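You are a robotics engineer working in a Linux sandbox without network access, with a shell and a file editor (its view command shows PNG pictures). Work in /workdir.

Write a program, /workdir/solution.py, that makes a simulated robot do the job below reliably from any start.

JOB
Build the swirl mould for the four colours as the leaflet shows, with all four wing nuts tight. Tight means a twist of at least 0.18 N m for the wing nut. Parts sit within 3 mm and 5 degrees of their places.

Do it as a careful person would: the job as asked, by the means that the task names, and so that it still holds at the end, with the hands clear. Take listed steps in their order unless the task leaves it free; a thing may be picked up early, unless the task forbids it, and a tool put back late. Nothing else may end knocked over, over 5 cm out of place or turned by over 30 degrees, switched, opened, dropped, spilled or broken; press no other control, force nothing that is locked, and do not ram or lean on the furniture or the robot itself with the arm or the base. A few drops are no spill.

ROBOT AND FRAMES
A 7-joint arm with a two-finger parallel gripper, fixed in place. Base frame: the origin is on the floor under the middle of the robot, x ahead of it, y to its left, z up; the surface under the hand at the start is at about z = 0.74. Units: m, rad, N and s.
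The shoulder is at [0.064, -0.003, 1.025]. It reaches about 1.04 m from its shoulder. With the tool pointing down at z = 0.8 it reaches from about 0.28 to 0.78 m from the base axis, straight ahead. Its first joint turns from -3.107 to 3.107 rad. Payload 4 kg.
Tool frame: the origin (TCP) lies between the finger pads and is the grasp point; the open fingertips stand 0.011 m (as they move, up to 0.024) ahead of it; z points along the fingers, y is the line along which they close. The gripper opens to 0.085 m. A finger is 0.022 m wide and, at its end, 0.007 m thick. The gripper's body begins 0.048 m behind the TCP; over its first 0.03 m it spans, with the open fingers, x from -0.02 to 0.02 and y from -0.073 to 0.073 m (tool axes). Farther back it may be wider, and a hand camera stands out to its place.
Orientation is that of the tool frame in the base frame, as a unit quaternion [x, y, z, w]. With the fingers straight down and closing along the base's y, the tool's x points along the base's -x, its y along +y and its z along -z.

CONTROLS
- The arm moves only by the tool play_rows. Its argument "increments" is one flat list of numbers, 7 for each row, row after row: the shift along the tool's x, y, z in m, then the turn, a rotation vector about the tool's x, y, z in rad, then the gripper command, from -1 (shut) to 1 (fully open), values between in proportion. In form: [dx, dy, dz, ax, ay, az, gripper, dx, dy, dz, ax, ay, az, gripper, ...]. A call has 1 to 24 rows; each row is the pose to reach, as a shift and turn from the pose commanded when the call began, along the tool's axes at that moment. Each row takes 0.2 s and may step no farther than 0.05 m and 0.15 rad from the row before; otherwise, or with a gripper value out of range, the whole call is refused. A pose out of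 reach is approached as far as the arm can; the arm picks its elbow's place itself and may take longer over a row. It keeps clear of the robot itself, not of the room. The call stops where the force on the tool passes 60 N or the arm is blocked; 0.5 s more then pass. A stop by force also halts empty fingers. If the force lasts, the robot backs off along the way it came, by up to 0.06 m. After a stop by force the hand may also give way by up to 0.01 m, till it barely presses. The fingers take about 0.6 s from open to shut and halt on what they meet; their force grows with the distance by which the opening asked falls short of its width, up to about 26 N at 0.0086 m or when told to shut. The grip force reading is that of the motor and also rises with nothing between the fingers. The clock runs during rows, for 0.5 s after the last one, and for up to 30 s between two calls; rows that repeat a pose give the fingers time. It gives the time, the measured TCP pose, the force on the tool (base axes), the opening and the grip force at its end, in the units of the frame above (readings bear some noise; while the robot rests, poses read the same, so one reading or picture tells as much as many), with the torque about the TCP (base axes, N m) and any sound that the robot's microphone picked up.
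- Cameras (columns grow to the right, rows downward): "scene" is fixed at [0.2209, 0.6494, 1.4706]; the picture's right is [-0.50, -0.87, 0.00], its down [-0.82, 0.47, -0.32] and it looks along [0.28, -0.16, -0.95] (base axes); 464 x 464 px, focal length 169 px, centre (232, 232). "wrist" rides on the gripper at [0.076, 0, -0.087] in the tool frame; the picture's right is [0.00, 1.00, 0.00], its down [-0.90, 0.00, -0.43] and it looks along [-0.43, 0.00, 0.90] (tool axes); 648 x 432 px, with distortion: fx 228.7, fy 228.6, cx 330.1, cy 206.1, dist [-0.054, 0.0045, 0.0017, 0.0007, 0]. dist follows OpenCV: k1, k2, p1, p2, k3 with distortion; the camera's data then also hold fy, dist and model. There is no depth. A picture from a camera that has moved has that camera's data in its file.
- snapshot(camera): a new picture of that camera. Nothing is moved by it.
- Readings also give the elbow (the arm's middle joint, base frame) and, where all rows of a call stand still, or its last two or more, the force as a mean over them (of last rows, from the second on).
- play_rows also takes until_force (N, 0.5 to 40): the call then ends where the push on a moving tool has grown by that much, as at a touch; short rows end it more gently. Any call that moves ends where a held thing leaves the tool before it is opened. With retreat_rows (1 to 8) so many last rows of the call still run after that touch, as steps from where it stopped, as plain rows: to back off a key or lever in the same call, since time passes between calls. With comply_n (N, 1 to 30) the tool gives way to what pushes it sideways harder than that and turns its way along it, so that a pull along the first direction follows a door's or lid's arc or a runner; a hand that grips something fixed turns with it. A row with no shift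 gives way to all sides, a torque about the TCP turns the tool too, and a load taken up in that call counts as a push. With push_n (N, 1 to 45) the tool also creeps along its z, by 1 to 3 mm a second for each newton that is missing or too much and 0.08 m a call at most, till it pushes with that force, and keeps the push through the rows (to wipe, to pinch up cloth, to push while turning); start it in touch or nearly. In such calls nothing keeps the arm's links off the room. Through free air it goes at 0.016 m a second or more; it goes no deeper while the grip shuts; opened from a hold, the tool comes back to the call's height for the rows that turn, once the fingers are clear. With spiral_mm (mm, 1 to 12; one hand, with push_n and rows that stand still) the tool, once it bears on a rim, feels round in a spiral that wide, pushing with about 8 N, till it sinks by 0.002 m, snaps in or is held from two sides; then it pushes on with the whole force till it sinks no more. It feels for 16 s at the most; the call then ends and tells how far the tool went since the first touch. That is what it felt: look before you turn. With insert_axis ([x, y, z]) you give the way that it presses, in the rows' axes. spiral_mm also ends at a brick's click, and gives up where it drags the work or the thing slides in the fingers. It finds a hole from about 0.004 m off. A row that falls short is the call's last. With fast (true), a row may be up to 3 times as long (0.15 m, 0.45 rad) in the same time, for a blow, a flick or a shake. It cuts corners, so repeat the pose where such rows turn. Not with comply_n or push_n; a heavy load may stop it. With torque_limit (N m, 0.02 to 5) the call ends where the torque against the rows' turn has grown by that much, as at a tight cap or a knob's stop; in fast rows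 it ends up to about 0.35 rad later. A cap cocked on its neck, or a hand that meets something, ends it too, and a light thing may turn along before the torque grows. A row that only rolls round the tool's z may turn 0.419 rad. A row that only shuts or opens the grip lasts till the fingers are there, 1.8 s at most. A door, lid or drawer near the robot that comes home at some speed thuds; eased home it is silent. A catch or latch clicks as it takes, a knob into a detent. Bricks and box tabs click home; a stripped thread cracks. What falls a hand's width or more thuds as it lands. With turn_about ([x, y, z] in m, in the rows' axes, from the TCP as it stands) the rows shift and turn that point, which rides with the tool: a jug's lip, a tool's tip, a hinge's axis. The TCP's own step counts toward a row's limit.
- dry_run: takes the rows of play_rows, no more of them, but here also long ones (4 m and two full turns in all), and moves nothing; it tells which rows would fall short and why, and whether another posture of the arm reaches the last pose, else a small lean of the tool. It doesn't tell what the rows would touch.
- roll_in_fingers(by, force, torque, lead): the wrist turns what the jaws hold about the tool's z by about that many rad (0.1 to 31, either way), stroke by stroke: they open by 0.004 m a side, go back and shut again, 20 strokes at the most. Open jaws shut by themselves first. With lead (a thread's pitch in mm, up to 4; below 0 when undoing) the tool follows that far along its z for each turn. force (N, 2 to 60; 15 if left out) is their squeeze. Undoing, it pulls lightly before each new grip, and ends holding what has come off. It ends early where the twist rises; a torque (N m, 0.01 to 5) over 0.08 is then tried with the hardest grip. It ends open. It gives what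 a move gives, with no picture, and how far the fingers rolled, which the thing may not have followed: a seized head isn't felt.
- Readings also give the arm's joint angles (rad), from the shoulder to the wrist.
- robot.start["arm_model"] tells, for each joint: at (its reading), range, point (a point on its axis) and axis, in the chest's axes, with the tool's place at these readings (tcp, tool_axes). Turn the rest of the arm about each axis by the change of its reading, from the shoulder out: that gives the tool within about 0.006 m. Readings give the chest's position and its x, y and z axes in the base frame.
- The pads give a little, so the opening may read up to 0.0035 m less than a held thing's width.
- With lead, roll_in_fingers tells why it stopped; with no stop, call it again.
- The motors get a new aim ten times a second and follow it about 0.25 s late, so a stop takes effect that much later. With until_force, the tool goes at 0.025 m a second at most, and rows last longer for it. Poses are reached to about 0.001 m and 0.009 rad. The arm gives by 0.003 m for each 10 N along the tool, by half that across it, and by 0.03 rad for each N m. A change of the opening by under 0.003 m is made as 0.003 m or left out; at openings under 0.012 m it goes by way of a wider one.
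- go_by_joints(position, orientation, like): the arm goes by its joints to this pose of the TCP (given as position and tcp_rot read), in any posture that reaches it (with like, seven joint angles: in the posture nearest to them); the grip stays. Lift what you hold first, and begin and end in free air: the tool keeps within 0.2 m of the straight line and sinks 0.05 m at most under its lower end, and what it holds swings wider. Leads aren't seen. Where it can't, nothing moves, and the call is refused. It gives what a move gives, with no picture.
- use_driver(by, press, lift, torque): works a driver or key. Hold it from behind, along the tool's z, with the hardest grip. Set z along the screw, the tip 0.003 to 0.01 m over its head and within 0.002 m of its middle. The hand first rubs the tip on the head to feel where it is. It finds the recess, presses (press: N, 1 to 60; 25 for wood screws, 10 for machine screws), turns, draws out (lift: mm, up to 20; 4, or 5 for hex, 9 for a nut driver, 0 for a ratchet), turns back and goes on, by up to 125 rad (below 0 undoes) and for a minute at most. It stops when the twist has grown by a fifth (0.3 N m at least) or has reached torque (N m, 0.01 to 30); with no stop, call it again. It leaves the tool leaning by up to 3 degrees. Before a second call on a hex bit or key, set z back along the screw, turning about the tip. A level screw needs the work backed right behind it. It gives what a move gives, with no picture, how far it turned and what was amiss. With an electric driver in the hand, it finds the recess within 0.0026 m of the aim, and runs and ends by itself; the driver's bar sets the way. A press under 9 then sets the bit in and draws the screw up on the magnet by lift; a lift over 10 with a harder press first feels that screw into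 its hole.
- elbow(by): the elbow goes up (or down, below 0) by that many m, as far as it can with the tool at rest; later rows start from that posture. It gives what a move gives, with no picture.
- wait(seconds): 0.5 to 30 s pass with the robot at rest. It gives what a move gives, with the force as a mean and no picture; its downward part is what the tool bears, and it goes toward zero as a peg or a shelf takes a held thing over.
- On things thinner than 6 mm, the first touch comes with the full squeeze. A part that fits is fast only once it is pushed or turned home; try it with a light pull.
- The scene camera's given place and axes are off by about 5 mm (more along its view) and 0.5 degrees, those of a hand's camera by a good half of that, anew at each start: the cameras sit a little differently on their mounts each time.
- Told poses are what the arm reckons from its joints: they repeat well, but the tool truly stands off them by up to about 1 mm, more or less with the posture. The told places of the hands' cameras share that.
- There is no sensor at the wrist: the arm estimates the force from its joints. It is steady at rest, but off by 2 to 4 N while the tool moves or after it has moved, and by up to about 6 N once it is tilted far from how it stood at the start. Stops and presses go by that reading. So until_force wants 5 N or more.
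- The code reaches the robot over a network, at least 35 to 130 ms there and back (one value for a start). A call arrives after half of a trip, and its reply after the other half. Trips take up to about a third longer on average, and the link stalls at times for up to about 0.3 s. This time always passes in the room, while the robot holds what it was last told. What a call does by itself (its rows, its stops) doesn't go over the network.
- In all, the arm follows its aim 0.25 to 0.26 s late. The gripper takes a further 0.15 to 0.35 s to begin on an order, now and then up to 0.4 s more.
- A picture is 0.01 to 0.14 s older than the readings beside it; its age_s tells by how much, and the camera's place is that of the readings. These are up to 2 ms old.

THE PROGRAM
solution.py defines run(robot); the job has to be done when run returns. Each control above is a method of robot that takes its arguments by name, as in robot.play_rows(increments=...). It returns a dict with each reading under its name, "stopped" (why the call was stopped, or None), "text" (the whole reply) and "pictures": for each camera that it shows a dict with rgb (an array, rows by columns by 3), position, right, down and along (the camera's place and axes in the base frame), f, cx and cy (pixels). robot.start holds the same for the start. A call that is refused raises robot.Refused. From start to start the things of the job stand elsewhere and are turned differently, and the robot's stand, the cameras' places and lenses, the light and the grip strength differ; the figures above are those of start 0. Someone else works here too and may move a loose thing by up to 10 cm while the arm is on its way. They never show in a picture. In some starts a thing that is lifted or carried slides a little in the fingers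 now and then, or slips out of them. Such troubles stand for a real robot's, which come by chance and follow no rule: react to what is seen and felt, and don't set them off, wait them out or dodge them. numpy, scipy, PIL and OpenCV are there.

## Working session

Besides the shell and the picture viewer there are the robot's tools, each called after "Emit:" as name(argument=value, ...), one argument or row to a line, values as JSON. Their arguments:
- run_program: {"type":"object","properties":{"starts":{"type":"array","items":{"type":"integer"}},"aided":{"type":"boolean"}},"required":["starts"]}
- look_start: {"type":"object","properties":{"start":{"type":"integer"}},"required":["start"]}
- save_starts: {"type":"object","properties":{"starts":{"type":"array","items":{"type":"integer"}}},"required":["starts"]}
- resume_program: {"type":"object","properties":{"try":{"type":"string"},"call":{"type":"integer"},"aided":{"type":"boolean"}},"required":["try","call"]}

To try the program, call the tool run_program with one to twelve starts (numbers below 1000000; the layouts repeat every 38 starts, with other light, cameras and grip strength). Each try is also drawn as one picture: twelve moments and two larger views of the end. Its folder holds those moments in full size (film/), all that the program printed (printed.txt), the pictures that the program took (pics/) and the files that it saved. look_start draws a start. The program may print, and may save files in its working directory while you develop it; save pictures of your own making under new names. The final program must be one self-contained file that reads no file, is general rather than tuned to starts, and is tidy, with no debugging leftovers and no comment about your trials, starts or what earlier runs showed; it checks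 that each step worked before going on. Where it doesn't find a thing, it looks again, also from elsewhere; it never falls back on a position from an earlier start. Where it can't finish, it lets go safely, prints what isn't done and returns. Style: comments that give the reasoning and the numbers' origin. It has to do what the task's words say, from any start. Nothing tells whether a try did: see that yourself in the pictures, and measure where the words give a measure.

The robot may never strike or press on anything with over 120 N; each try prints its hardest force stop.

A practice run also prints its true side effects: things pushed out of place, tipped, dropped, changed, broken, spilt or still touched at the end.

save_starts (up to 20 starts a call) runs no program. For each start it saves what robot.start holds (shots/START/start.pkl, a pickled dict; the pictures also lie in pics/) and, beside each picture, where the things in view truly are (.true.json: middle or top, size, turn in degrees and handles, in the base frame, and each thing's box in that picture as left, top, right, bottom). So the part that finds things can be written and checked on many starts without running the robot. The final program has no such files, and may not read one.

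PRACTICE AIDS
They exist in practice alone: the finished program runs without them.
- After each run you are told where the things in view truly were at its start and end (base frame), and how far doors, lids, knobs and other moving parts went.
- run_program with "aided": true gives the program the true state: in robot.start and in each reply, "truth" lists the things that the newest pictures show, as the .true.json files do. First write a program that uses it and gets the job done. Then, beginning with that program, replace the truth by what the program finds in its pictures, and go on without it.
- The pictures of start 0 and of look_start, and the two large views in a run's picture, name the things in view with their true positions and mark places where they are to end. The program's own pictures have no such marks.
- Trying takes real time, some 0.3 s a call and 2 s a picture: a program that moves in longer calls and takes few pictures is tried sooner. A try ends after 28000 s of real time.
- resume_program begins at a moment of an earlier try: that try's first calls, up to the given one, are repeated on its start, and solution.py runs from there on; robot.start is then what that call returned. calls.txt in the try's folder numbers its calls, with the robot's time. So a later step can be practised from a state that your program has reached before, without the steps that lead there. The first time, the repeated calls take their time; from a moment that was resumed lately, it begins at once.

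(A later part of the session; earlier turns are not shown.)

```bash
cd /workdir; wc -l src/*.py; cat build.sh; cat src/00_head.py src/10_geometry.py src/20_arm.py
```

```text
    19 src/00_head.py
    86 src/10_geometry.py
   135 src/20_arm.py
   264 src/30_shapes.py
   187 src/40_vision.py
   344 src/45_find.py
   446 src/50_plan.py
   133 src/60_mould.py
   132 src/65_stock.py
   340 src/70_hands.py
   245 src/80_builder.py
    21 src/90_run.py
  2352 total
#!/bin/bash
# build.sh                  -> the final program
# build.sh dev/x.py [...]   -> program + logging + development files
cd /workdir
cat src/*.py > lib.py
if [ -z "$1" ]; then cp lib.py solution.py; else (sed 's/^def run(robot)/def job(robot)/' lib.py; cat dev/aid.py "$@"; echo; echo 'run=main') > solution.py; fi
python -c "import ast;ast.parse(open('solution.py').read())" && wc -l solution.py
"""Builds the swirl mould as its leaflet shows."""

import copy
import functools
import itertools
import math
from collections import Counter, namedtuple

import cv2
import numpy as np
from scipy import ndimage
from scipy.optimize import linear_sum_assignment
from scipy.spatial.transform import Rotation


class Trouble(Exception):
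    """A step did not go as planned. The builder then looks again and plans anew."""


# ---------------------------------------------------------------------------
# Geometry. A pose is a 4 x 4 matrix; lengths are in m and angles in rad.
# ---------------------------------------------------------------------------

MM = 0.001
DEG = np.pi / 180
UP = np.array([0.0, 0.0, 1.0])
inv = np.linalg.inv


def pose(position=(0, 0, 0), turn=(0, 0, 0)):
    """Pose from a position and a rotation vector."""
    T = np.eye(4)
    T[:3, :3] = cv2.Rodrigues(np.asarray(turn, float))[0]
    T[:3, 3] = position
    return T


def shift(x=0.0, y=0.0, z=0.0):
    return pose((x, y, z))


def turn_x(angle):
    return pose(turn=(angle, 0, 0))


def turn_y(angle):
    return pose(turn=(0, angle, 0))


def turn_z(angle):
    return pose(turn=(0, 0, angle))


def carry(T, points):
    """Points taken from the frame T into the frame that T is given in."""
    return np.asarray(points) @ T[:3, :3].T + T[:3, 3]


def rotvec(T):
    return Rotation.from_matrix(T[:3, :3]).as_rotvec()


def moved(T, offset):
    """T shifted by an offset given in the outer frame."""
    return pose(offset) @ T


def at_height(T, z):
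    return moved(T, (0, 0, z - T[2, 3]))


def between(A, B, share):
    """Pose that lies this share of the way from A to B."""
    step = inv(A) @ B
    return A @ pose(share * step[:3, 3], share * rotvec(step))


def gap(A, B):
    """Distance and angle between two poses."""
    step = inv(A) @ B
    return np.linalg.norm(step[:3, 3]), np.linalg.norm(rotvec(step))


def heading(vector):
    return np.arctan2(vector[1], vector[0])


def wrap(angle):
    return (angle + np.pi) % (2 * np.pi) - np.pi


def unit(vectors):
    return vectors / np.maximum(np.linalg.norm(vectors, axis=-1, keepdims=True), 1e-12)


def spaced(low, high, step):
    """Evenly spaced values from low to high, no farther apart than step."""
    return np.linspace(low, high, max(2, int(np.ceil((high - low) / step)) + 1))


def hand_pose(position, yaw, lean=0.0):
    """Tool pointing down, the camera looking towards yaw; lean tips the fingers that way too."""
    return pose(position, (0, 0, yaw)) @ turn_y(np.pi - lean)


# ---------------------------------------------------------------------------
# The arm: what it can reach, and the calls that move it.
# ---------------------------------------------------------------------------

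# From the arm model: where the first two axes cross, then the lengths up to the TCP.
SHOULDER = np.array([0.06, 0.0, 1.025])
UPPER_ARM, FOREARM, HAND = 0.4208, 0.3143, 0.3095
# The joints' ranges, drawn in so that plans keep off the stops and off a straight elbow or wrist.
# The first joint ends early on the left, where the robot's own mast stands.
JOINT_LOW = np.array([-2.9, -1.0, -2.9, 0.38, -2.6, 0.2, -2.95])
JOINT_HIGH = np.array([1.7, 2.1, 2.9, 2.45, 2.6, 1.98, 2.95])
LEFTMOST = JOINT_HIGH[0] - 0.1
SLACK = 0.06  # on its way the arm may go this much nearer to the stops
WIDEST = 0.085
MOST_ROWS = 24
ROW_SHIFT, ROW_TURN = 0.045, 0.14  # a little under what one row may step
AIM_SHIFT, AIM_TURN = 0.6 * MM, 0.35 * DEG  # the arm rounds its aim by up to this much


def joints(T, slack=0.0):
    """Joint angles that reach the tool pose with the elbow straight up, or None."""
    x, y, z = (T[:3, 3] - HAND * T[:3, 2] - SHOULDER).tolist()
    bend = (x * x + y * y + z * z - UPPER_ARM**2 - FOREARM**2) / (2 * UPPER_ARM * FOREARM)
    if abs(bend) > 1:
        return None
    swing, elbow = math.atan2(y, x), math.acos(bend)
    pitch = math.atan2(math.hypot(x, y), z) - math.atan2(FOREARM * math.sin(elbow), UPPER_ARM + FOREARM * bend)
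    a, b, c, d = math.cos(swing), math.sin(swing), math.cos(pitch + elbow), math.sin(pitch + elbow)
    rest = np.array([[a * c, b * c, -d], [-b, a, 0], [a * d, b * d, c]]) @ T[:3, :3]
    angles = np.array([swing, pitch, 0.0, elbow, math.atan2(-rest[1, 2], rest[0, 2]),
                       math.atan2(math.hypot(*rest[:2, 2]), rest[2, 2]), math.atan2(rest[2, 1], rest[2, 0])])
    return angles if ((JOINT_LOW - slack < angles) & (angles < JOINT_HIGH + slack)).all() else None


def tool_at(angles):
    swing, pitch, _, elbow, twist, bend, roll = angles
    return (pose(SHOULDER, swing * UP) @ turn_y(pitch) @ shift(z=UPPER_ARM) @ turn_y(elbow) @ shift(z=FOREARM)
            @ turn_z(-twist) @ turn_y(bend) @ turn_z(np.pi - roll) @ shift(z=HAND))


def to_polar(T):
    """A tool pose as azimuth, radius, height, roll and two tilts, all about the first joint's axis.

    The roll is close to the last joint's angle: 0 with the camera on the far side.
    """
    out = T[:3, 3] - SHOULDER
    local = turn_z(-heading(out)) @ T
    tilt = unit(np.cross(-UP, local[:3, 2])) * np.arccos(np.clip(-local[2, 2], -1, 1))
    roll = heading((pose(turn=-tilt) @ local)[:3, 0])
    return np.array([heading(out), np.hypot(*out[:2]), T[2, 3], roll, *tilt[:2]])


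def from_polar(azimuth, radius, height, roll, tilt_x=0.0, tilt_y=0.0):
    return (shift(*SHOULDER[:2]) @ turn_z(azimuth) @ pose((radius, 0, height), (tilt_x, tilt_y, 0))
            @ turn_z(roll) @ turn_x(np.pi))


def arc(A, B, bulge=0.0):
    """Poses from A to B with all joints turning evenly, so that none meets its stop. A bulge is added halfway."""
    a, b = joints(A, SLACK), joints(B, SLACK)
    shares = spaced(0, 1, 0.1 / max((np.abs(b - a) + np.pi * np.abs(bulge)).max(), 0.1))
    return [tool_at(a + share * (b - a) + np.sin(np.pi * share) * bulge) for share in shares]


def rows_along(chain, step=ROW_SHIFT):
    """Rows through a chain of poses. They start and end gently, and peak at 1.3 times the mean speed."""
    times = np.cumsum([0] + [max(far / step, angle / ROW_TURN, 1e-6) for far, angle in map(gap, chain, chain[1:])])
    even = np.linspace(0, 1, int(1.3 * times[-1]) + 2)[1:]
    places = np.interp(times[-1] * (even - 0.3 * np.sin(2 * np.pi * even) / (2 * np.pi)), times, range(len(chain)))
    legs = np.minimum(places.astype(int), len(chain) - 2)
    return [between(chain[leg], chain[leg + 1], place - leg) for leg, place in zip(legs, places)]


def stop_on(path, T):
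    """Where the command stands after a stop at the measured pose T: on the path, and as far along it as T."""
    legs = [(between(A, B, share), B[:3, 3] - A[:3, 3]) for A, B in zip(path, path[1:])
            for share in spaced(0, 1, 0.25 * MM / max(gap(A, B)[0], 0.05 * gap(A, B)[1], MM))]
    P, way = min(legs, key=lambda leg: np.linalg.norm(leg[0][:3, 3] - T[:3, 3]) + 0.05 * np.abs(leg[0] - T)[:3, :3].max())
    return moved(P, unit(way) * (unit(way) @ (T[:3, 3] - P[:3, 3])))


class Arm:
    """Keeps track of the measured pose and of the commanded one, from which all rows count."""

    def __init__(self, robot):
        self.robot = robot
        self.jaws = WIDEST
        self.read(robot.start)
        self.aim = self.tcp

    def read(self, reply):
        self.reply = reply
        self.tcp = pose(reply["position"], Rotation.from_quat(reply["tcp_rot"]).as_rotvec())
        self.opening = reply["opening"]
        self.force = np.array(reply["force"])

    def call(self, control, **arguments):
        """Runs a control that leaves the arm at a pose of its own choosing."""
        try:
            self.read(control(**arguments))
        except self.robot.Refused as refusal:
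            raise Trouble(f"the robot refused a move ({refusal})") from refusal
        self.aim = self.tcp
        return self.reply["stopped"]

    def play(self, poses, jaws=None, **options):
        """Goes through the poses. Returns why the arm stopped early, or None."""
        if jaws is not None:
            self.jaws = float(np.clip(jaws, 0, WIDEST))
        for first in range(0, len(poses), MOST_ROWS):
            batch = poses[first:first + MOST_ROWS]
            steps = [inv(self.aim) @ T for T in batch]
            rows = [[*step[:3, 3], *rotvec(step), 2 * self.jaws / WIDEST - 1] for step in steps]
            start = self.aim
            stopped = self.call(self.robot.play_rows, increments=np.ravel(rows).tolist(), **options)
            if stopped:
                self.aim = stop_on([start, *batch], self.tcp)
                return stopped
            self.aim = batch[-1]
        return None

    def sync(self):
        """In free air the command lies within the rounding of the measured pose; this draws the record to it."""
        offset = np.clip(self.aim[:3, 3] - self.tcp[:3, 3], -AIM_SHIFT, AIM_SHIFT)
        turn = np.clip(rotvec(inv(self.tcp) @ self.aim), -AIM_TURN, AIM_TURN)
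        self.aim = moved(self.tcp @ pose(turn=turn), offset)

    def go(self, target, jaws=None, step=ROW_SHIFT, **options):
        return self.play(rows_along([self.aim, target], step), jaws, **options)

    def set_jaws(self, jaws):
        """The fingers start up to 0.75 s late and take 0.6 s, hence the repeated rows."""
        return self.play([self.aim] * 5, jaws)
```

```bash
cd /workdir; cat src/80_builder.py src/90_run.py
```

```text
# ---------------------------------------------------------------------------
# The job: look round, then one step after the other, each planned from what was last seen.
# ---------------------------------------------------------------------------

LOOKOUT = 1.05  # the fingers pass over the leaflet's top, 0.27 m above the table


class Builder(Hands):
    def __init__(self, robot):
        super().__init__(robot)
        self.rounds = 0
        self.setbacks = 0  # since a part was last built in
        self.random = np.random.default_rng(0)
        self.wood = None
        self.overview = []  # pictures that show where the table ends

    def find_table(self):
        """First sight of the table. The hand starts rolled close to its stop, so it turns the short way."""
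        azimuth, radius, height = to_polar(self.arm.tcp)[:3]
        self.go(from_polar(azimuth, radius, max(height, LOOKOUT), np.sign(self.arm.reply["joint angles"][6]) * np.pi / 2))
        scene = self.robot.snapshot(camera="scene")["pictures"]["scene"]
        self.overview += [Picture(scene, self.arm.tcp, self.arm.opening, inv(self.arm.tcp) @ camera_place(scene)), self.look()]
        self.world = World(find_table(self.overview, [wood_colour([picture]) for picture in self.overview]))

    def sweep(self, radius, height, roll):
        """Pictures along an arc over the table, drawn in where the room's walls are near. Each round has other places."""
        load, obstacles = self.load(WIDEST), self.world.obstacles(self.held)
        turns = np.linspace(-52, 52, 6) + (-7, 0, 7)[self.rounds % 3]
        azimuths = np.minimum(heading(self.world.table[:3, 0]) + turns * DEG, LEFTMOST)
        pictures = []
        for azimuth in azimuths[::1 if to_polar(self.arm.tcp)[0] < azimuths.mean() else -1]:
            options = (from_polar(azimuth, drawn_in, height, roll) for drawn_in in np.arange(radius, 0.33, -0.03))
            for T in options:
                if joints(T) is not None and clearance(placed(load, T), obstacles, 0.06) > 0.05:
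                    self.travel(T, None if self.held else WIDEST)
                    pictures.append(self.look())
                    pictures[-1].hand = np.vstack([placed(load[:-len(hand(WIDEST))], self.arm.tcp), pictures[-1].hand])
                    break
        return pictures

    def look_round(self):
        """Two sweeps, with the camera on either side of the hand, and from them all that is on the table.

        If something is missing, two more sweeps look behind things.
        """
        if not self.world:
            self.find_table()
        world, first = self.world, not self.world.things
        height = LOOKOUT if first or self.held else LOOKOUT - 0.07
        roll = np.copysign(np.pi / 2, to_polar(self.arm.tcp)[3])
        self.rounds += 1
        pictures = []
        for radius, roll in ((0.42, roll), (0.62, -roll)):
            pictures += self.sweep(radius, height, roll)
            if not pictures:
                raise Trouble("there is no room to look round")
            if first:
                self.wood = wood_colour(pictures)
                world.table = find_table(self.overview + pictures,
                                         [wood_colour([picture]) for picture in self.overview] + [self.wood] * len(pictures))
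        if first:
            find_mould(table_survey(world, pictures, self.wood), world)
            self.mount = calibrate(pictures, self.mount, at_height(world.base.pose, TABLE))
            for picture in pictures:
                picture.set_mount(self.mount)
        take_stock(world, pictures, self.wood, self.held)
        if any(len(world.all_of(shape)) < kind.count for shape, kind in KINDS.items()):
            pictures += self.sweep(0.64, LOOKOUT, 0)
            self.rounds += 1
            pictures += self.sweep(0.52, LOOKOUT - 0.05, -roll)
            take_stock(world, pictures, self.wood, self.held)

    def holds_on(self, thing, choice):
        """What failed once might fail again, so setbacks bring some chance into the holds' costs."""
        return [Hold(grasp, take._replace(cost=take.cost + self.random.uniform(0, min(0.3 * self.setbacks, 2))))
                for grasp, take in holds_for(thing.shape, thing.pose, self.world.obstacles(thing), choice)]

    def spots_for(self, thing):
        """Free spots, the best first; after setbacks, others first."""
        spots = free_spots(self.world, thing)
        return list(np.roll(spots, -(self.setbacks // 2), axis=0))

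    def look_into_seat(self, shape, seat):
        """A part that was lost over its seat may have dropped in."""
        world, self.doubt = self.world, None
        thing = Thing(shape, world.base.pose @ seat, seat)
        pictures = self.look_from_both_sides(thing)
        twins = [other for other in world.loose(shape) if clearance(other.boxes, thing.boxes) < 0]
        world.things = [other for other in world.things if other not in twins]
        self.locate_mould(pictures)
        found = fit_seated(world, thing, pictures)
        thing.pose = found.pose
        world.things += [thing] if found.support > SEEN + 0.1 else twins

    def carry_on(self, thing, holds, seats, urgent=False):
        """Brings a part into the first of these seats that it can, or else to a free spot. Tells if it found a way."""
        moves = ((best_fitting(self.world, thing, holds, seat), seat) for seat in seats)
        move, seat = next((option for option in moves if option[0]), (None, None))
        move = move or best_set_down(self.world, thing, holds, self.spots_for(thing), urgent)
        if not move:
            return False
        if not self.held:
            self.take(thing, move)
            self.lift(PULL_OUT)
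        if seat is not None:
            self.build_in(seat, move.leave)
        elif thing.shape is DIVIDER and move.leave.part[2, 2] > 0.9:
            self.stand_in_holders(move.leave)
        else:
            self.set_down(move.leave)
        self.setbacks += bool(seats) and seat is None
        return True

    def handle(self, thing, seats, urgent=False):
        """Has a close look at a loose part and moves it on, by a usual hold if one will do. Tells if it found a way."""
        find_again(self.world, thing, self.look_from_both_sides(thing), self.wood)
        return any(self.carry_on(thing, self.holds_on(thing, choice(thing.shape)), seats, urgent)
                   for choice in (GRASPS.get, odd_grasps))

    def next_part(self, shape):
        """Moves one part of this kind on, after whatever has fallen on the mould or on that part."""
        world = self.world
        pairs, seats = pairing(world, shape), open_seats(world, shape)
        if self.setbacks > 2:
            pairs = [pairs[i] for i in self.random.permutation(len(pairs))]
        fallen = lying_on_mould(world) + [other for thing, _ in pairs for other in lying_on(world, thing)]
        queue = {thing: seats if thing.shape is shape else [] for thing in fallen}
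        queue.update({thing: [seat] + seats for thing, seat in pairs if thing not in fallen})
        if any(self.handle(thing, its_seats, thing in fallen) for thing, its_seats in queue.items()):
            return
        for thing in queue:
            if path := best_shove(world, thing, self.random):
                self.setbacks += 1
                self.shove(thing, *path)
                return
        raise Trouble(f"no {shape.name} is found that can be taken")

    def see_to_held(self, seats):
        """A part that is still in the hand after a trouble gets one more try. Then it is set down, to be taken anew."""
        self.retries += 1
        if self.retries <= 2:
            self.locate_held(self.look())
            self.grasp = self.grasp._replace(pose=inv(self.grip))
            if self.carry_on(self.held, [Hold(self.grasp, Stop(0, None, None))], seats if self.retries == 1 else []):
                return
        name = self.held.shape.name
        self.put_down()
        raise Trouble(f"the {name} had to be put down")

    def haul(self, path):
        """Slides the mould along a path by its first wall."""
        world = self.world
        wall = world.built(WALL)[0]
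        obstacles = world.obstacles(wall, world.base)
        moves = []
        for grasp, take in holds_for(WALL, wall.pose, obstacles, GRASPS[WALL] + HAUL_GRASPS):
            leave = best_stop((path[-1] @ inv(path[0]) @ take.part)[None], grasp, 0.01, obstacles)
            moves += [Move(grasp.cost + take.cost + leave.cost, grasp, take, leave)] if leave else []
        if not moves:
            raise Trouble("the mould can't be held to slide it")
        move = min(moves, key=lambda move: move.cost)
        self.take(wall, move)
        self.held = None
        tool = inv(path[0]) @ self.arm.aim
        self.arm.play([T @ tool for T in path], until_force=25)
        world.move_mould(self.arm.tcp @ inv(tool))
        self.let_go(move.leave.opening)
        self.locate_mould([self.look()], [wall])

    def step(self):
        """Does the next thing that is to be done. Tells if there was one."""
        world, shape = self.world, due(self.world)
        if self.held:
            self.see_to_held(open_seats(world, shape) if self.held.shape is shape else [])
            return True
        if self.doubt:
            self.look_into_seat(*self.doubt)
            return True
        for nut in world.built(NUT):
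            if not nut.tight:
                self.screw_down(nut)
                return True
        if shape is None:
            return False
        # The small parts may lie where the mould has to pass, or where its walls would keep the hand from them.
        path = haul_path(world, world.loose(COMB, NUT))
        world.keep_out = site(path)
        for thing in world.loose(COMB, BAR, NUT) if shape in (WALL, PIN) else []:
            thing.cleared = thing.cleared or not crowded(world, thing)
            if not thing.cleared and holds_for(thing.shape, thing.pose, world.obstacles(thing)):
                thing.cleared = True
                if self.handle(thing, []):
                    return True
        if len(path) > 1 and len(world.built()) > 1:
            self.haul(haul_path(world, []))
        else:
            self.next_part(shape)
        return True

    def back_off(self):
        """From wherever a step ended, out into free air."""
        arm = self.arm
        if self.held and not self.holding():
            arm.set_jaws(0)
            if arm.opening < 1.5 * MM:  # half of the thinnest part
                self.held, self.among_things = None, arm.tcp[2, 3] < OVERHEAD
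        if not self.held and self.among_things:
            arm.set_jaws(self.release)
            arm.go(arm.aim @ shift(z=-STAND_OFF), step=0.02)
            self.among_things = False
        rows = climb(arm.aim, TABLE + 0.22, 0.6)
        if gap(rows[0], rows[-1])[0] > MM:
            arm.play(rows_along(rows, 0.02))

    def progress(self):
        return sum(1 + thing.tight for thing in self.world.built()) if self.world else 0

    def finish(self):
        """Puts down what is still held, clears the hand, and tells what isn't done."""
        try:
            self.back_off()
            if self.held:
                self.put_down()
                self.back_off()
        except Trouble as trouble:
            print(f"The hand may not be clear: {trouble}.")
        left = [f"{count} {shape.name}(s) to put in" for shape in SEATS
                if (count := len(open_seats(self.world, shape) if self.world else SEATS[shape]))]
        left += ["a nut to tighten" for nut in (self.world.built(NUT) if self.world else []) if not nut.tight]
        print("Not done: " + ", ".join(left) + "." if left else "The mould is built and its four nuts are tight.")

    def put_down(self):
        """The last resort for a held part, however it sits in the fingers: down on a free spot, by feel."""
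        height = OVERHEAD + np.linalg.norm(corners(placed(self.held.shape.boxes, self.grip)), axis=1).max()
        self.follow(rows_along(climb(self.arm.aim, height, 0.6)))
        for turn, spot in itertools.product((to_polar(self.arm.aim)[3:], [0]), self.spots_for(self.held)):
            top, bottom = (from_polar(*to_polar(pose(spot))[:2], z, *turn) for z in (height, TABLE))
            if all(joints(T) is not None for T in (top, bottom)):
                self.travel(top)
                self.arm.go(bottom, step=CREEP, until_force=TOUCH)
                self.let_go(self.release)
                return
        raise Trouble(f"there is no room for the {self.held.shape.name}")


# Troubles come by chance, and most are over after one more look. So many in a row with no part built in are not.
MOST_SETBACKS = 16


def run(robot):
    builder = Builder(robot)
    record, lost = 0, True
    while builder.setbacks < MOST_SETBACKS:
        try:
            if lost:
                builder.back_off()
                builder.look_round()
                lost = False
            if not builder.step():
                break
        except Trouble as trouble:
            print(f"Setback: {trouble}.")
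            builder.setbacks, lost = builder.setbacks + 1, True
        if builder.progress() > record:
            record, builder.setbacks = builder.progress(), 0
    builder.finish()
```

```bash
cd /workdir; cat src/70_hands.py src/65_stock.py
```

```text
# ---------------------------------------------------------------------------
# Handling: look, take, carry, slide home, screw down.
# ---------------------------------------------------------------------------

TOUCH = 7  # N; the force reading is off by up to 4 N on the move
CREEP = 8 * MM  # rows this short end gently at a touch
HUB, PAST_WINGS = 14.6 * MM, 46 * MM  # openings: on a nut's barrel, and clear of its wings at any turn
TWIST = 0.45  # N m; 0.18 is asked for, and the reading's noise is about 0.07
# The pads don't square up what they hold by edges 3 mm wide. In degrees: as taken, and after a push.
WOBBLE = {DIVIDER: (0.8, 2.5), NUT: (5, 5)}
# Where a part catches, it is tried again so much aside, in steps of 0.9 mm. All parts have about 1 mm of play.
NUDGES = [(0, 0), (0, 0), (0, 1), (0, -1), (1, 0), (-1, 0), (1, 1), (-1, -1), (1, -1), (-1, 1)]
ROLL_STEP = 0.2  # faster rolls make the arm swing its elbow


class Hands:
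    def __init__(self, robot):
        self.robot = robot
        self.arm = Arm(robot)
        self.mount = inv(self.arm.tcp) @ camera_place(robot.start["pictures"]["wrist"])
        self.world = None
        self.held = self.grasp = None
        self.grip = self.taken = None  # the held thing's pose in the tool frame: as last seen, and as taken
        self.retries = 0  # troubles with the part that is now held
        self.release = WIDEST  # the opening that there is room for where the hand last went in
        self.among_things = False  # whether the fingers may be round something
        self.doubt = None  # a shape and a seat, while it isn't known whether the part went in

    def look(self):
        data = self.robot.snapshot(camera="wrist")["pictures"]["wrist"]
        if self.held:
            self.held.pose = self.arm.tcp @ self.grip
        return Picture(data, self.arm.tcp, self.arm.opening, self.mount)

    def load(self, opening):
        """Boxes of the hand and of what it holds, in the tool frame."""
        return np.vstack([placed(self.held.shape.boxes, self.grip), hand(self.grasp.width)]) if self.held else hand(opening)

    def follow(self, rows, jaws=None):
        """A move through free air, which has to arrive."""
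        def short():
            return np.any(np.greater(gap(self.arm.tcp, rows[-1]), (4 * MM, 2 * DEG)))

        stopped = self.arm.play(rows, jaws)
        # After a long way the arm may still lag. And a stop by force may have shifted its command, which shows only now.
        for _ in range(2):
            if not stopped and short():
                stopped = self.arm.play(rows_along([self.arm.aim, rows[-1]]) + rows[-1:])
                self.arm.sync()
        if stopped or short():
            self.arm.aim = self.arm.aim if stopped else self.arm.tcp
            raise Trouble(f"the arm did not get where it should ({stopped or 'it fell short'})")
        self.arm.sync()

    def go(self, target, jaws=None, step=ROW_SHIFT):
        self.follow(rows_along([self.arm.aim, target], step), jaws)

    def travel(self, goal, jaws=None):
        rows = route(self.arm.aim, goal, self.load(max(self.arm.jaws, jaws or 0)), self.world.obstacles(self.held))
        if not rows:
            raise Trouble("there is no clear way")
        self.follow(rows, jaws)
        if abs(self.arm.reply["joint angles"][2]) > 0.35:  # rolling swings the elbow out, but plans have it straight up
            self.arm.call(self.robot.elbow, by=0.2)

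    def locate(self, thing, picture):
        """One picture tells little of depth, so the thing keeps its height and tilt."""
        found = fit(thing.shape, thing.pose, [picture], self.world.boxes(thing), spread(2, 0.2, 0.2, 2), search=8)
        if found.support < SEEN:
            raise Trouble(f"the {thing.shape.name} is not where it was")
        thing.pose = found.pose

    def holding(self):
        """The pads give a little, and a part that sits askew spreads them."""
        return -2.2 * MM < self.arm.opening - self.grasp.width < 3.5 * MM

    def locate_held(self, picture):
        """A held part sits as it was taken, unless the picture agrees better with its having slid or swung."""
        shape, others, tool = self.held.shape, self.world.boxes(self.held), picture.tool
        # It can move only in the plane of the pads, and its weight draws it down.
        frame = tool @ shift(z=fingertip(picture.opening) - 8 * MM) @ turn_y(np.arctan2(-tool[2, 0], -tool[2, 2]))
        little, much = np.array(WOBBLE.get(shape, (0.4, 0.4))) * DEG

        def attempt(side, down, wobble, turn, search, swing=0):
            start = frame @ turn_y(swing * DEG) @ inv(frame) @ tool @ self.taken
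            play = [side * MM, 0.3 * MM, down * MM, wobble, wobble + turn * DEG, wobble]
            return fit(shape, start, [picture], others, play, frame, search)

        found, slid = attempt(0.6, 0.6, little, 0, 4), attempt(1.2, 4, much, 1.6, 14)
        if slid.support < SEEN:
            swung = max((attempt(2, 4, much, 3, 14, swing) for swing in range(-90, 91, 6)),
                        key=lambda one: one.support * (one.count > 30))
            slid = swung if swung.support > SEEN + 0.1 else slid
        if slid.support > found.support + 0.06:
            found, self.taken = slid, inv(tool) @ slid.pose
        if found.support < GLIMPSED or not self.holding():
            raise Trouble(f"the {shape.name} has moved in the fingers")
        self.held.pose, self.grip = found.pose, inv(tool) @ found.pose

    def locate_mould(self, pictures, parts=()):
        """Fits the mould as a whole, which may have been nudged, then each of these parts within its play."""
        world = self.world
        built = world.built()
        whole, others = joined(built, world.base.pose), world.boxes(*built)
        T = pose((*world.base.pose[:2, 3], TABLE), heading(world.base.pose[:3, 0]) * UP)
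        found = fit(whole, T, pictures, others, spread(2, 0.4, 0.05, 1))
        nudged = fit(whole, T, pictures, others, spread(7, 0.4, 0.05, 3), search=24)
        found = nudged if nudged.support > found.support + 0.03 else found
        if found.support < GLIMPSED:
            raise Trouble("the mould is not where it was")
        world.move_mould(found.pose)
        for thing in parts:
            found = fit_seated(world, thing, pictures)
            if found.support > SEEN and found.count > 15:
                thing.pose = found.pose

    def look_from_both_sides(self, thing):
        """Two pictures of a part, from as low and near as there is room for."""
        azimuth, radius = to_polar(pose(middle(thing.shape, thing.pose)))[:2]
        top, obstacles = min(corners(thing.boxes)[:, 2].max(), OVERHEAD), self.world.obstacles()
        rolls = np.linspace(1, -1, 7) * np.copysign(80 * DEG, to_polar(self.arm.tcp)[3])
        for above, back in sorted(itertools.product(np.arange(0.06, 0.22, 0.02), np.arange(0, 0.32, 0.02)), key=sum):
            poses = [from_polar(min(azimuth, LEFTMOST), radius - np.copysign(back, radius - 0.45), top + above, roll) for roll in rolls]
            if all(joints(T) is not None and clearance(placed(hand(WIDEST), T), obstacles) > 0.025 for T in poses):
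                self.travel(poses[0], WIDEST)
                first = self.look()
                self.follow(rows_along(poses))
                return [first, self.look()]
        raise Trouble("there is no room for a closer look")

    def confirm(self, thing):
        """Sees to it that a part is in its seat, and a tight nut down on its bar.

        Steel on steel hardly shows from some sides, so if one picture isn't enough, two others are taken.
        """
        for look in (lambda: [self.look()], lambda: self.look_from_both_sides(thing)):
            pictures = look()
            self.locate_mould(pictures, self.world.built(WALL, PIN, END))
            found = fit_seated(self.world, thing, pictures)
            raised = lowest(thing.shape, found.pose) - (self.world.base.pose @ thing.seat)[2, 3]
            if found.support > SEEN and (raised < 2.5 * MM or not thing.tight):
                thing.pose = found.pose
                return
        raise self.unseat(thing, "does not show in its seat")

    def unseat(self, thing, why):
        """The part no longer counts as built in, till its seat has been looked into. Returns the trouble to raise."""
        self.world.things.remove(thing)
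        self.doubt = thing.shape, thing.seat
        return Trouble(f"the {thing.shape.name} {why}")

    def reach_in(self, tool, what):
        self.among_things = True
        self.go(tool @ shift(z=-0.035))
        if self.arm.go(tool, step=CREEP, until_force=TOUCH) and gap(self.arm.tcp, tool)[0] > 2.5 * MM:
            raise Trouble(f"the fingers met something on their way to the {what.name}")

    def take(self, thing, move):
        thing.pose, self.grasp, self.release = move.take.part, move.grasp, move.take.opening
        self.travel(thing.pose @ move.grasp.pose @ shift(z=-STAND_OFF), self.release)
        self.locate(thing, self.look())
        tool = thing.pose @ move.grasp.pose
        self.reach_in(tool, thing.shape)
        above = self.world.headroom(placed(hand(move.grasp.width), tool), thing)
        if above < 2.5 * MM:
            # The hand's height is uncertain by much of so low a hold, so the nearly shut fingers feel for the ground.
            self.arm.set_jaws(move.grasp.width + 7 * MM)
            advance = fingertip(move.grasp.width) - fingertip(self.arm.opening)
            self.arm.go(moved(tool, -(above + advance + 4 * MM) * UP), step=CREEP / 2, until_force=TOUCH)
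            self.arm.go(moved(self.arm.tcp, advance * -tool[2, 2] * UP))
        self.arm.set_jaws(0)
        if not self.holding():
            raise Trouble(f"the fingers missed the {thing.shape.name}")
        # The pads square the part up; along them it stays where the arm found it.
        off = inv(self.arm.tcp) @ tool
        self.held, self.retries = thing, 0
        self.grip = self.taken = pose(off[:3, 3] * (1, 0, 1), rotvec(off) * (0, 1, 0)) @ inv(move.grasp.pose)

    def lift(self, height):
        self.go(moved(self.arm.aim, height * UP), step=0.015)

    def let_go(self, opening):
        if self.held:
            self.held.pose, self.held = self.arm.tcp @ self.grip, None
        self.release = opening
        self.arm.set_jaws(opening)
        self.go(self.arm.aim @ shift(z=-STAND_OFF), step=0.02)
        self.among_things = False

    def sink(self, height, pushes=1):
        """Lowers the held part's origin to a height, pushing on past so many touches. Returns how far it stays above."""
        for _ in range(pushes):
            above = (self.arm.tcp @ self.grip)[2, 3] - height
            self.arm.go(moved(self.arm.aim, -(above + 1.5 * MM) * UP), step=CREEP, until_force=TOUCH)
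            if not self.holding():
                raise Trouble(f"the {self.held.shape.name} slipped out of the fingers")
            above = (self.arm.tcp @ self.grip)[2, 3] - height
            if above < 2 * MM:
                break
        return above

    def set_down(self, leave):
        thing = self.held
        self.travel(moved(leave.part, PULL_OUT * UP) @ inv(self.grip))
        self.locate_held(self.look())
        self.go(moved(leave.part, 0.01 * UP) @ inv(self.grip))
        if self.sink(leave.part[2, 3]) > 4 * MM:
            raise Trouble(f"something lies where the {thing.shape.name} was to be set down")
        self.let_go(leave.opening)
        thing.pose = tipped(thing.shape, thing.pose, lowest(thing.shape, leave.part))

    def shove(self, thing, start, end):
        """Slides a part along with the shut fingers."""
        self.travel(moved(start, SHOVE_RISE * UP), 0)
        self.release = 0
        if self.arm.go(start, step=CREEP, until_force=TOUCH) and gap(self.arm.tcp, start)[0] > 4 * MM:
            raise Trouble(f"the fingers met something on their way to the {thing.shape.name}")
        self.arm.go(moved(self.arm.aim, end[:3, 3] - start[:3, 3]), step=CREEP, until_force=TOUCH)
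        way = (self.arm.tcp - start)[:3, 3] * (1, 1, 0)
        thing.pose = moved(thing.pose, way - SHOVE_RUN_UP * unit(way))
        self.go(moved(self.arm.aim, -3 * MM * unit(way)))
        self.lift(SHOVE_RISE)

    def line_up(self, find_entry, nudge):
        """Brings the held part over where it has to enter. Both show in the same picture, so the camera's errors cancel."""
        for _ in range(4):
            picture = self.look()
            self.locate_held(picture)
            entry = moved(find_entry(picture), nudge)
            target = moved(entry, HOVER * UP)
            far, angle = gap(self.held.pose, target)
            if angle > 0.5 * DEG:
                self.go(target @ inv(self.grip))
                continue
            # The arm aims in steps of half a degree. What is left of the turn is evened out about the part's foot.
            foot = carry(inv(target), (*target[:2, 3], lowest(self.held.shape, target)))
            offset = carry(target, foot) - carry(self.held.pose, foot)
            if np.hypot(*offset[:2]) > 0.5 * MM or offset[2] < -3 * MM:
                self.go(moved(self.arm.aim, self.arm.tcp[:3, 3] + offset - self.arm.aim[:3, 3]))
            if far < 3 * MM:
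                break
        return entry

    def slide_in(self, home, depth, find_entry):
        """Lines the held part up and lowers it by this depth past its entry. Where it catches, it tries a little aside."""
        self.travel(moved(home, (depth + HOVER + 0.015) * UP) @ inv(self.grip))
        for x, y in NUDGES:
            entry = self.line_up(find_entry, carry(turn_z(heading(home[:3, 0])), (x, y, 0)) * 0.9 * MM)
            if self.goes_in(entry, 7 * MM, 1) and self.goes_in(entry, depth, 3):
                return
            self.lift(entry[2, 3] + HOVER - self.held.pose[2, 3])
        raise Trouble(f"the {self.held.shape.name} does not go in")

    def build_in(self, seat, leave):
        def find_entry(picture):
            self.locate_mould([picture], world.built(GUIDES[shape][0]) if shape in GUIDES else [])
            return moved(lined_up(world, shape, seat), ENTRY[shape] * UP) @ same

        world, thing, shape = self.world, self.held, self.held.shape
        short = THREAD * (shape is NUT)
        same = inv(world.base.pose @ seat) @ moved(leave.part, -short * UP)
        self.doubt = shape, seat
        self.slide_in(leave.part, ENTRY[shape] - short, find_entry)
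        thing.seat, self.doubt = seat, None
        self.let_go(leave.opening)
        self.confirm(thing)

    def stand_in_holders(self, leave):
        def find_entry(picture):
            found = fit(CHEEKS, board.pose, [picture], self.world.boxes(board), spread(2, 0.4, 0.05, 0.7), search=6)
            if found.support < GLIMPSED:
                raise Trouble("the holders are not where they were")
            board.pose = found.pose
            return moved(board.pose @ slot, depth * UP)

        board, depth = self.world.all_of(DIVIDER_BOARD)[0], (SLOT_TOP - BOARD_TOP) * MM
        slot = inv(board.pose) @ leave.part
        self.slide_in(leave.part, depth, find_entry)
        self.let_go(leave.opening)

    def goes_in(self, entry, depth, pushes):
        """Lowers the held part so far past its entry, and looks whether all its corners came along.

        A long part that catches at one end tilts the hand, or itself, with no force to speak of.
        """
        self.sink(entry[2, 3] - depth, pushes)
        self.locate_held(self.look())
        sunk = (corners(placed(self.held.shape.boxes, entry)) - corners(self.held.boxes))[:, 2].min()
        return sunk > max(depth / 2, depth - 6 * MM)

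    def roll_to(self, T, roll, deeper=0.0, **options):
        """Rolls the tool, which stands at T but for its roll. Returns why it stopped early, or None."""
        start = to_polar(self.arm.aim)[3]
        shares = spaced(0, 1, ROLL_STEP / max(abs(roll - start), ROLL_STEP))[1:]
        azimuth, radius, height = to_polar(T)[:3]
        return self.arm.play([from_polar(azimuth, radius, height - share * deeper, start + share * (roll - start))
                              for share in shares], **options)

    def screw_down(self, nut):
        """Turns a nut in half turns, till it has twice in a row resisted with the twist asked.

        The jaws shut on the barrel, so that the wings lie between the pads and can't slip past them.
        Clockwise is towards a smaller roll.
        """
        self.release = PAST_WINGS
        centre = self.world.base.pose @ nut.seat
        azimuth, radius = to_polar(centre)[:2]
        self.travel(from_polar(azimuth, radius, centre[2, 3] + 0.09, self.stroke_start(heading(nut.pose[:3, 0]) - azimuth)), PAST_WINGS)
        self.locate_mould([self.look()], [nut])
        azimuth, radius = to_polar(nut.pose)[:2]
        tool = from_polar(azimuth, radius, centre[2, 3] + 3.5 * MM + fingertip(HUB), self.stroke_start(heading(nut.pose[:3, 0]) - azimuth))
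        self.roll_to(self.arm.aim, to_polar(tool)[3])
        self.reach_in(tool, NUT)
        turned, resisted = 0.0, 0
        while resisted < 2:
            self.arm.set_jaws(0)
            if abs(self.arm.opening - HUB) > 3 * MM or turned > 9 * 2 * np.pi:
                raise self.unseat(nut, "does not turn down")
            start = to_polar(self.arm.tcp)[3]
            stopped = self.roll_to(tool, -np.pi / 2, 0.8 * MM, torque_limit=TWIST)
            if stopped and "torque" not in stopped:
                raise Trouble(f"turning the nut ended early ({stopped})")
            end = to_polar(self.arm.tcp)[3]
            turned += start - end
            # The wings lag by up to 30 degrees before they meet the pads, and the arm gives about as much again.
            resisted = 0 if not stopped else resisted + 1 if start - end < 90 * DEG else 1
            self.arm.aim = self.arm.tcp if stopped else self.arm.aim
            self.arm.set_jaws(PAST_WINGS)
            if resisted < 2:
                self.roll_to(tool, self.stroke_start(end + (25 * DEG if stopped else 0)))
        self.let_go(PAST_WINGS)
        nut.tight = True
        self.confirm(nut)

    @staticmethod
    def stroke_start(roll):
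        """The roll, or the one half a turn on, that leaves at least 70 degrees to turn."""
        return (roll + 20 * DEG) % np.pi - 20 * DEG


# ---------------------------------------------------------------------------
# Taking stock: from a round of pictures to the things on the table.
# ---------------------------------------------------------------------------

# The share of its edges that a thing shows where the fit has it: mostly over 0.6, by chance 0.3 or so.
# Less will do for the mould and for a part in the fingers, which are known to be there.
SEEN, GLIMPSED = 0.5, 0.38


def find_table(pictures, wood):
    """The pose of the table's top, with x pointing away from the robot: where its outline takes in the most wood."""
    survey = Survey(pictures, wood, shift(*SHOULDER[:2]), (1.5, 1.5), 5 * MM)
    share = survey.layer("wood", TABLE)
    gain = np.float32((share > 0.6) - 0.05 * (share < 0.2))
    centre = len(gain) // 2

    def best_place(yaw):
        turned = cv2.warpAffine(gain, cv2.getRotationMatrix2D((centre, centre), -yaw, 1), gain.shape)
        means = cv2.blur(turned, np.rint(2 * TABLE_HALF[::-1] / survey.cell).astype(int), borderType=cv2.BORDER_CONSTANT)[centre:]
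        ahead, aside = np.unravel_index(means.argmax(), means.shape)
        return means.max(), survey.area @ turn_z(yaw * DEG) @ shift(ahead * survey.cell, (aside - centre) * survey.cell, TABLE)

    wooden, T = max(map(best_place, np.arange(-180, 180, 0.5)), key=lambda place: place[0])
    if wooden < 0.15:
        raise Trouble("the table is not in sight")
    return T


def table_survey(world, pictures, wood):
    return Survey(pictures, wood, world.table, TABLE_HALF - (5 * MM, 40 * MM), 3 * MM).confine()


def joined(things, T):
    """Several things as one shape with its origin at T."""
    whole = Shape("mould", "something", 6)
    for thing in things:
        local = inv(T) @ thing.pose
        edges, faces = thing.shape.edges @ local[:3, :3].T, thing.shape.faces @ local[:3, :3].T
        edges[:, 0] += local[:3, 3]
        faces[:, 0] += local[:3, 3]
        whole.edges, whole.faces = np.vstack([whole.edges, edges]), np.vstack([whole.faces, faces])
        whole.radii = np.append(whole.radii, thing.shape.radii)
        whole.boxes = whole.cores = np.vstack([whole.cores, placed(thing.shape.cores, local)])
    return whole


def account_for(survey, things):
    for shape in {thing.shape for thing in things}:
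        boxes = np.vstack([thing.boxes for thing in things if thing.shape is shape])
        if shape is LEAFLET:  # its pictures have the colours of all the parts, and its sheet curls
            boxes[:, 4] += 8 * MM
            survey.cover(boxes)
        else:
            survey.cover(boxes, "steel" if shape is WALL else shape.tint)  # in the shade, white is as dark as steel


def find_mould(survey, world):
    """Finds the base, or the mould as far as it is built."""
    built = world.built()
    shape = joined(built, world.base.pose) if len(built) > 1 else BASE
    found = find(survey, shape, KINDS[BASE], world.boxes(*built), [thing.pose for thing in world.all_of(BASE)])
    if not found:
        raise Trouble("the mould is not in sight")
    if not built:
        world.things.append(Thing(BASE, found[0], np.eye(4)))
    world.move_mould(min(found[0], found[0] @ turn_z(np.pi), key=lambda T: gap(T, world.base.pose)[1]))


def find_board(survey, world, shape, parts, hints):
    """The boards look alike, either way round. The parts in its holders, on the +x half, tell which is which."""
    def evidence(T):
        places = [carry(inv(T), thing.pose[:3, 3]) for thing in world.loose(*parts)]
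        return (sum(0 < x < BOARD_HALF[0] and abs(y) < BOARD_HALF[1] for x, y, _ in places)
                + sum(farthest(shape, T, hint) < 0.03 for hint in hints))

    slabs = find(survey, shape, BOARDS, world.boxes(), hints)
    if slabs:
        world.things.append(Thing(shape, max((T @ turn_z(turn) for T in slabs for turn in (0, np.pi)), key=evidence)))
        survey.cover(world.things[-1].boxes)


def take_stock(world, pictures, wood, held):
    """Finds everything anew. Only what is built in or in the hand is remembered."""
    survey = table_survey(world, pictures, wood)
    before = {shape: [thing.pose for thing in world.loose(shape)] for shape in (*KINDS, WALL_BOARD, DIVIDER_BOARD)}
    world.things = world.built()
    for shape, kind in KINDS.items():
        missing = kind.count - len(world.built(shape)) - (held is not None and held.shape is shape)
        if shape is BASE:
            find_mould(survey, world)
        elif missing:
            poses = find(survey, shape, kind._replace(count=missing), world.boxes(), before[shape])
            world.things += [Thing(shape, T) for T in poses]
        account_for(survey, world.built() if shape is BASE else world.loose(shape))
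    for shape, parts in ((DIVIDER_BOARD, [DIVIDER]), (WALL_BOARD, [END, PIN])):
        find_board(survey, world, shape, parts, before[shape])
    # Now that it is known what hides what, each fit is worth doing again.
    for thing in world.loose(*SEATS):
        again = fit(thing.shape, thing.pose, pictures, world.boxes(thing), KINDS[thing.shape].spread, search=0)
        thing.pose = settled(thing.shape, again.pose)
    # What is left over is the cloth, or a part that wasn't recognised. The boards' rims are too thin to count.
    survey.cover(world.boxes(*world.all_of(WALL_BOARD, DIVIDER_BOARD)))
    odd = survey.layer("something", TABLE + 5 * MM) > 0.65
    spots = survey.floor[cv2.erode(odd.astype(np.uint8), np.ones((3, 3))) > 0]
    spots = np.unique(np.rint(spots / 0.02), axis=0) * 0.02 + TABLE * UP
    world.clutter = np.vstack([NO_BOXES] + [placed(box((-12, 12), (-12, 12), (0, 30)), pose(spot)) for spot in spots])
    world.things += [held] if held else []


def fit_seated(world, thing, pictures):
    """Fits a part within the play of its seat. A nut on its stud may stand at any turn and height."""
    seat, others = world.base.pose @ thing.seat, world.boxes(thing)
    if thing.shape is not NUT:
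        return fit(thing.shape, nearest_like(thing.shape, seat, thing.pose), pictures, others, spread(0.7, 0.05, 0.05, 0.4), search=4)
    return max((fit(NUT, seat @ pose(z * MM * UP, spin * DEG * UP), pictures, others, spread(0.5, 2, 1, 10), search=5)
                for z in (0, 3, 6) for spin in range(0, 180, 20)), key=lambda one: one.support)


def find_again(world, thing, pictures, wood):
    """Finds one loose part in close pictures, whichever way it lies."""
    shape, others = thing.shape, world.boxes(thing)
    reach = np.ptp(corners(shape.boxes), axis=0).max() / 2 + 0.025
    survey = Survey(pictures, wood, pose(middle(shape, thing.pose)), (reach, reach), shape.step / 2 * MM)
    account_for(survey, [other for other in world.all_of(*KINDS) if other is not thing])
    found = find(survey, shape, KINDS[shape]._replace(count=1), others, [thing.pose])
    if not found or any(clearance(placed(shape.boxes, found[0]), other.boxes) < -2 * MM
                        for other in world.loose(shape) if other is not thing):
        raise Trouble(f"the {shape.name} is not where it was")
    T = settled(shape, fit(shape, found[0], pictures, others, KINDS[shape].spread, search=3).pose)
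    thing.pose = right_way_round(shape, T, pictures, others)
```

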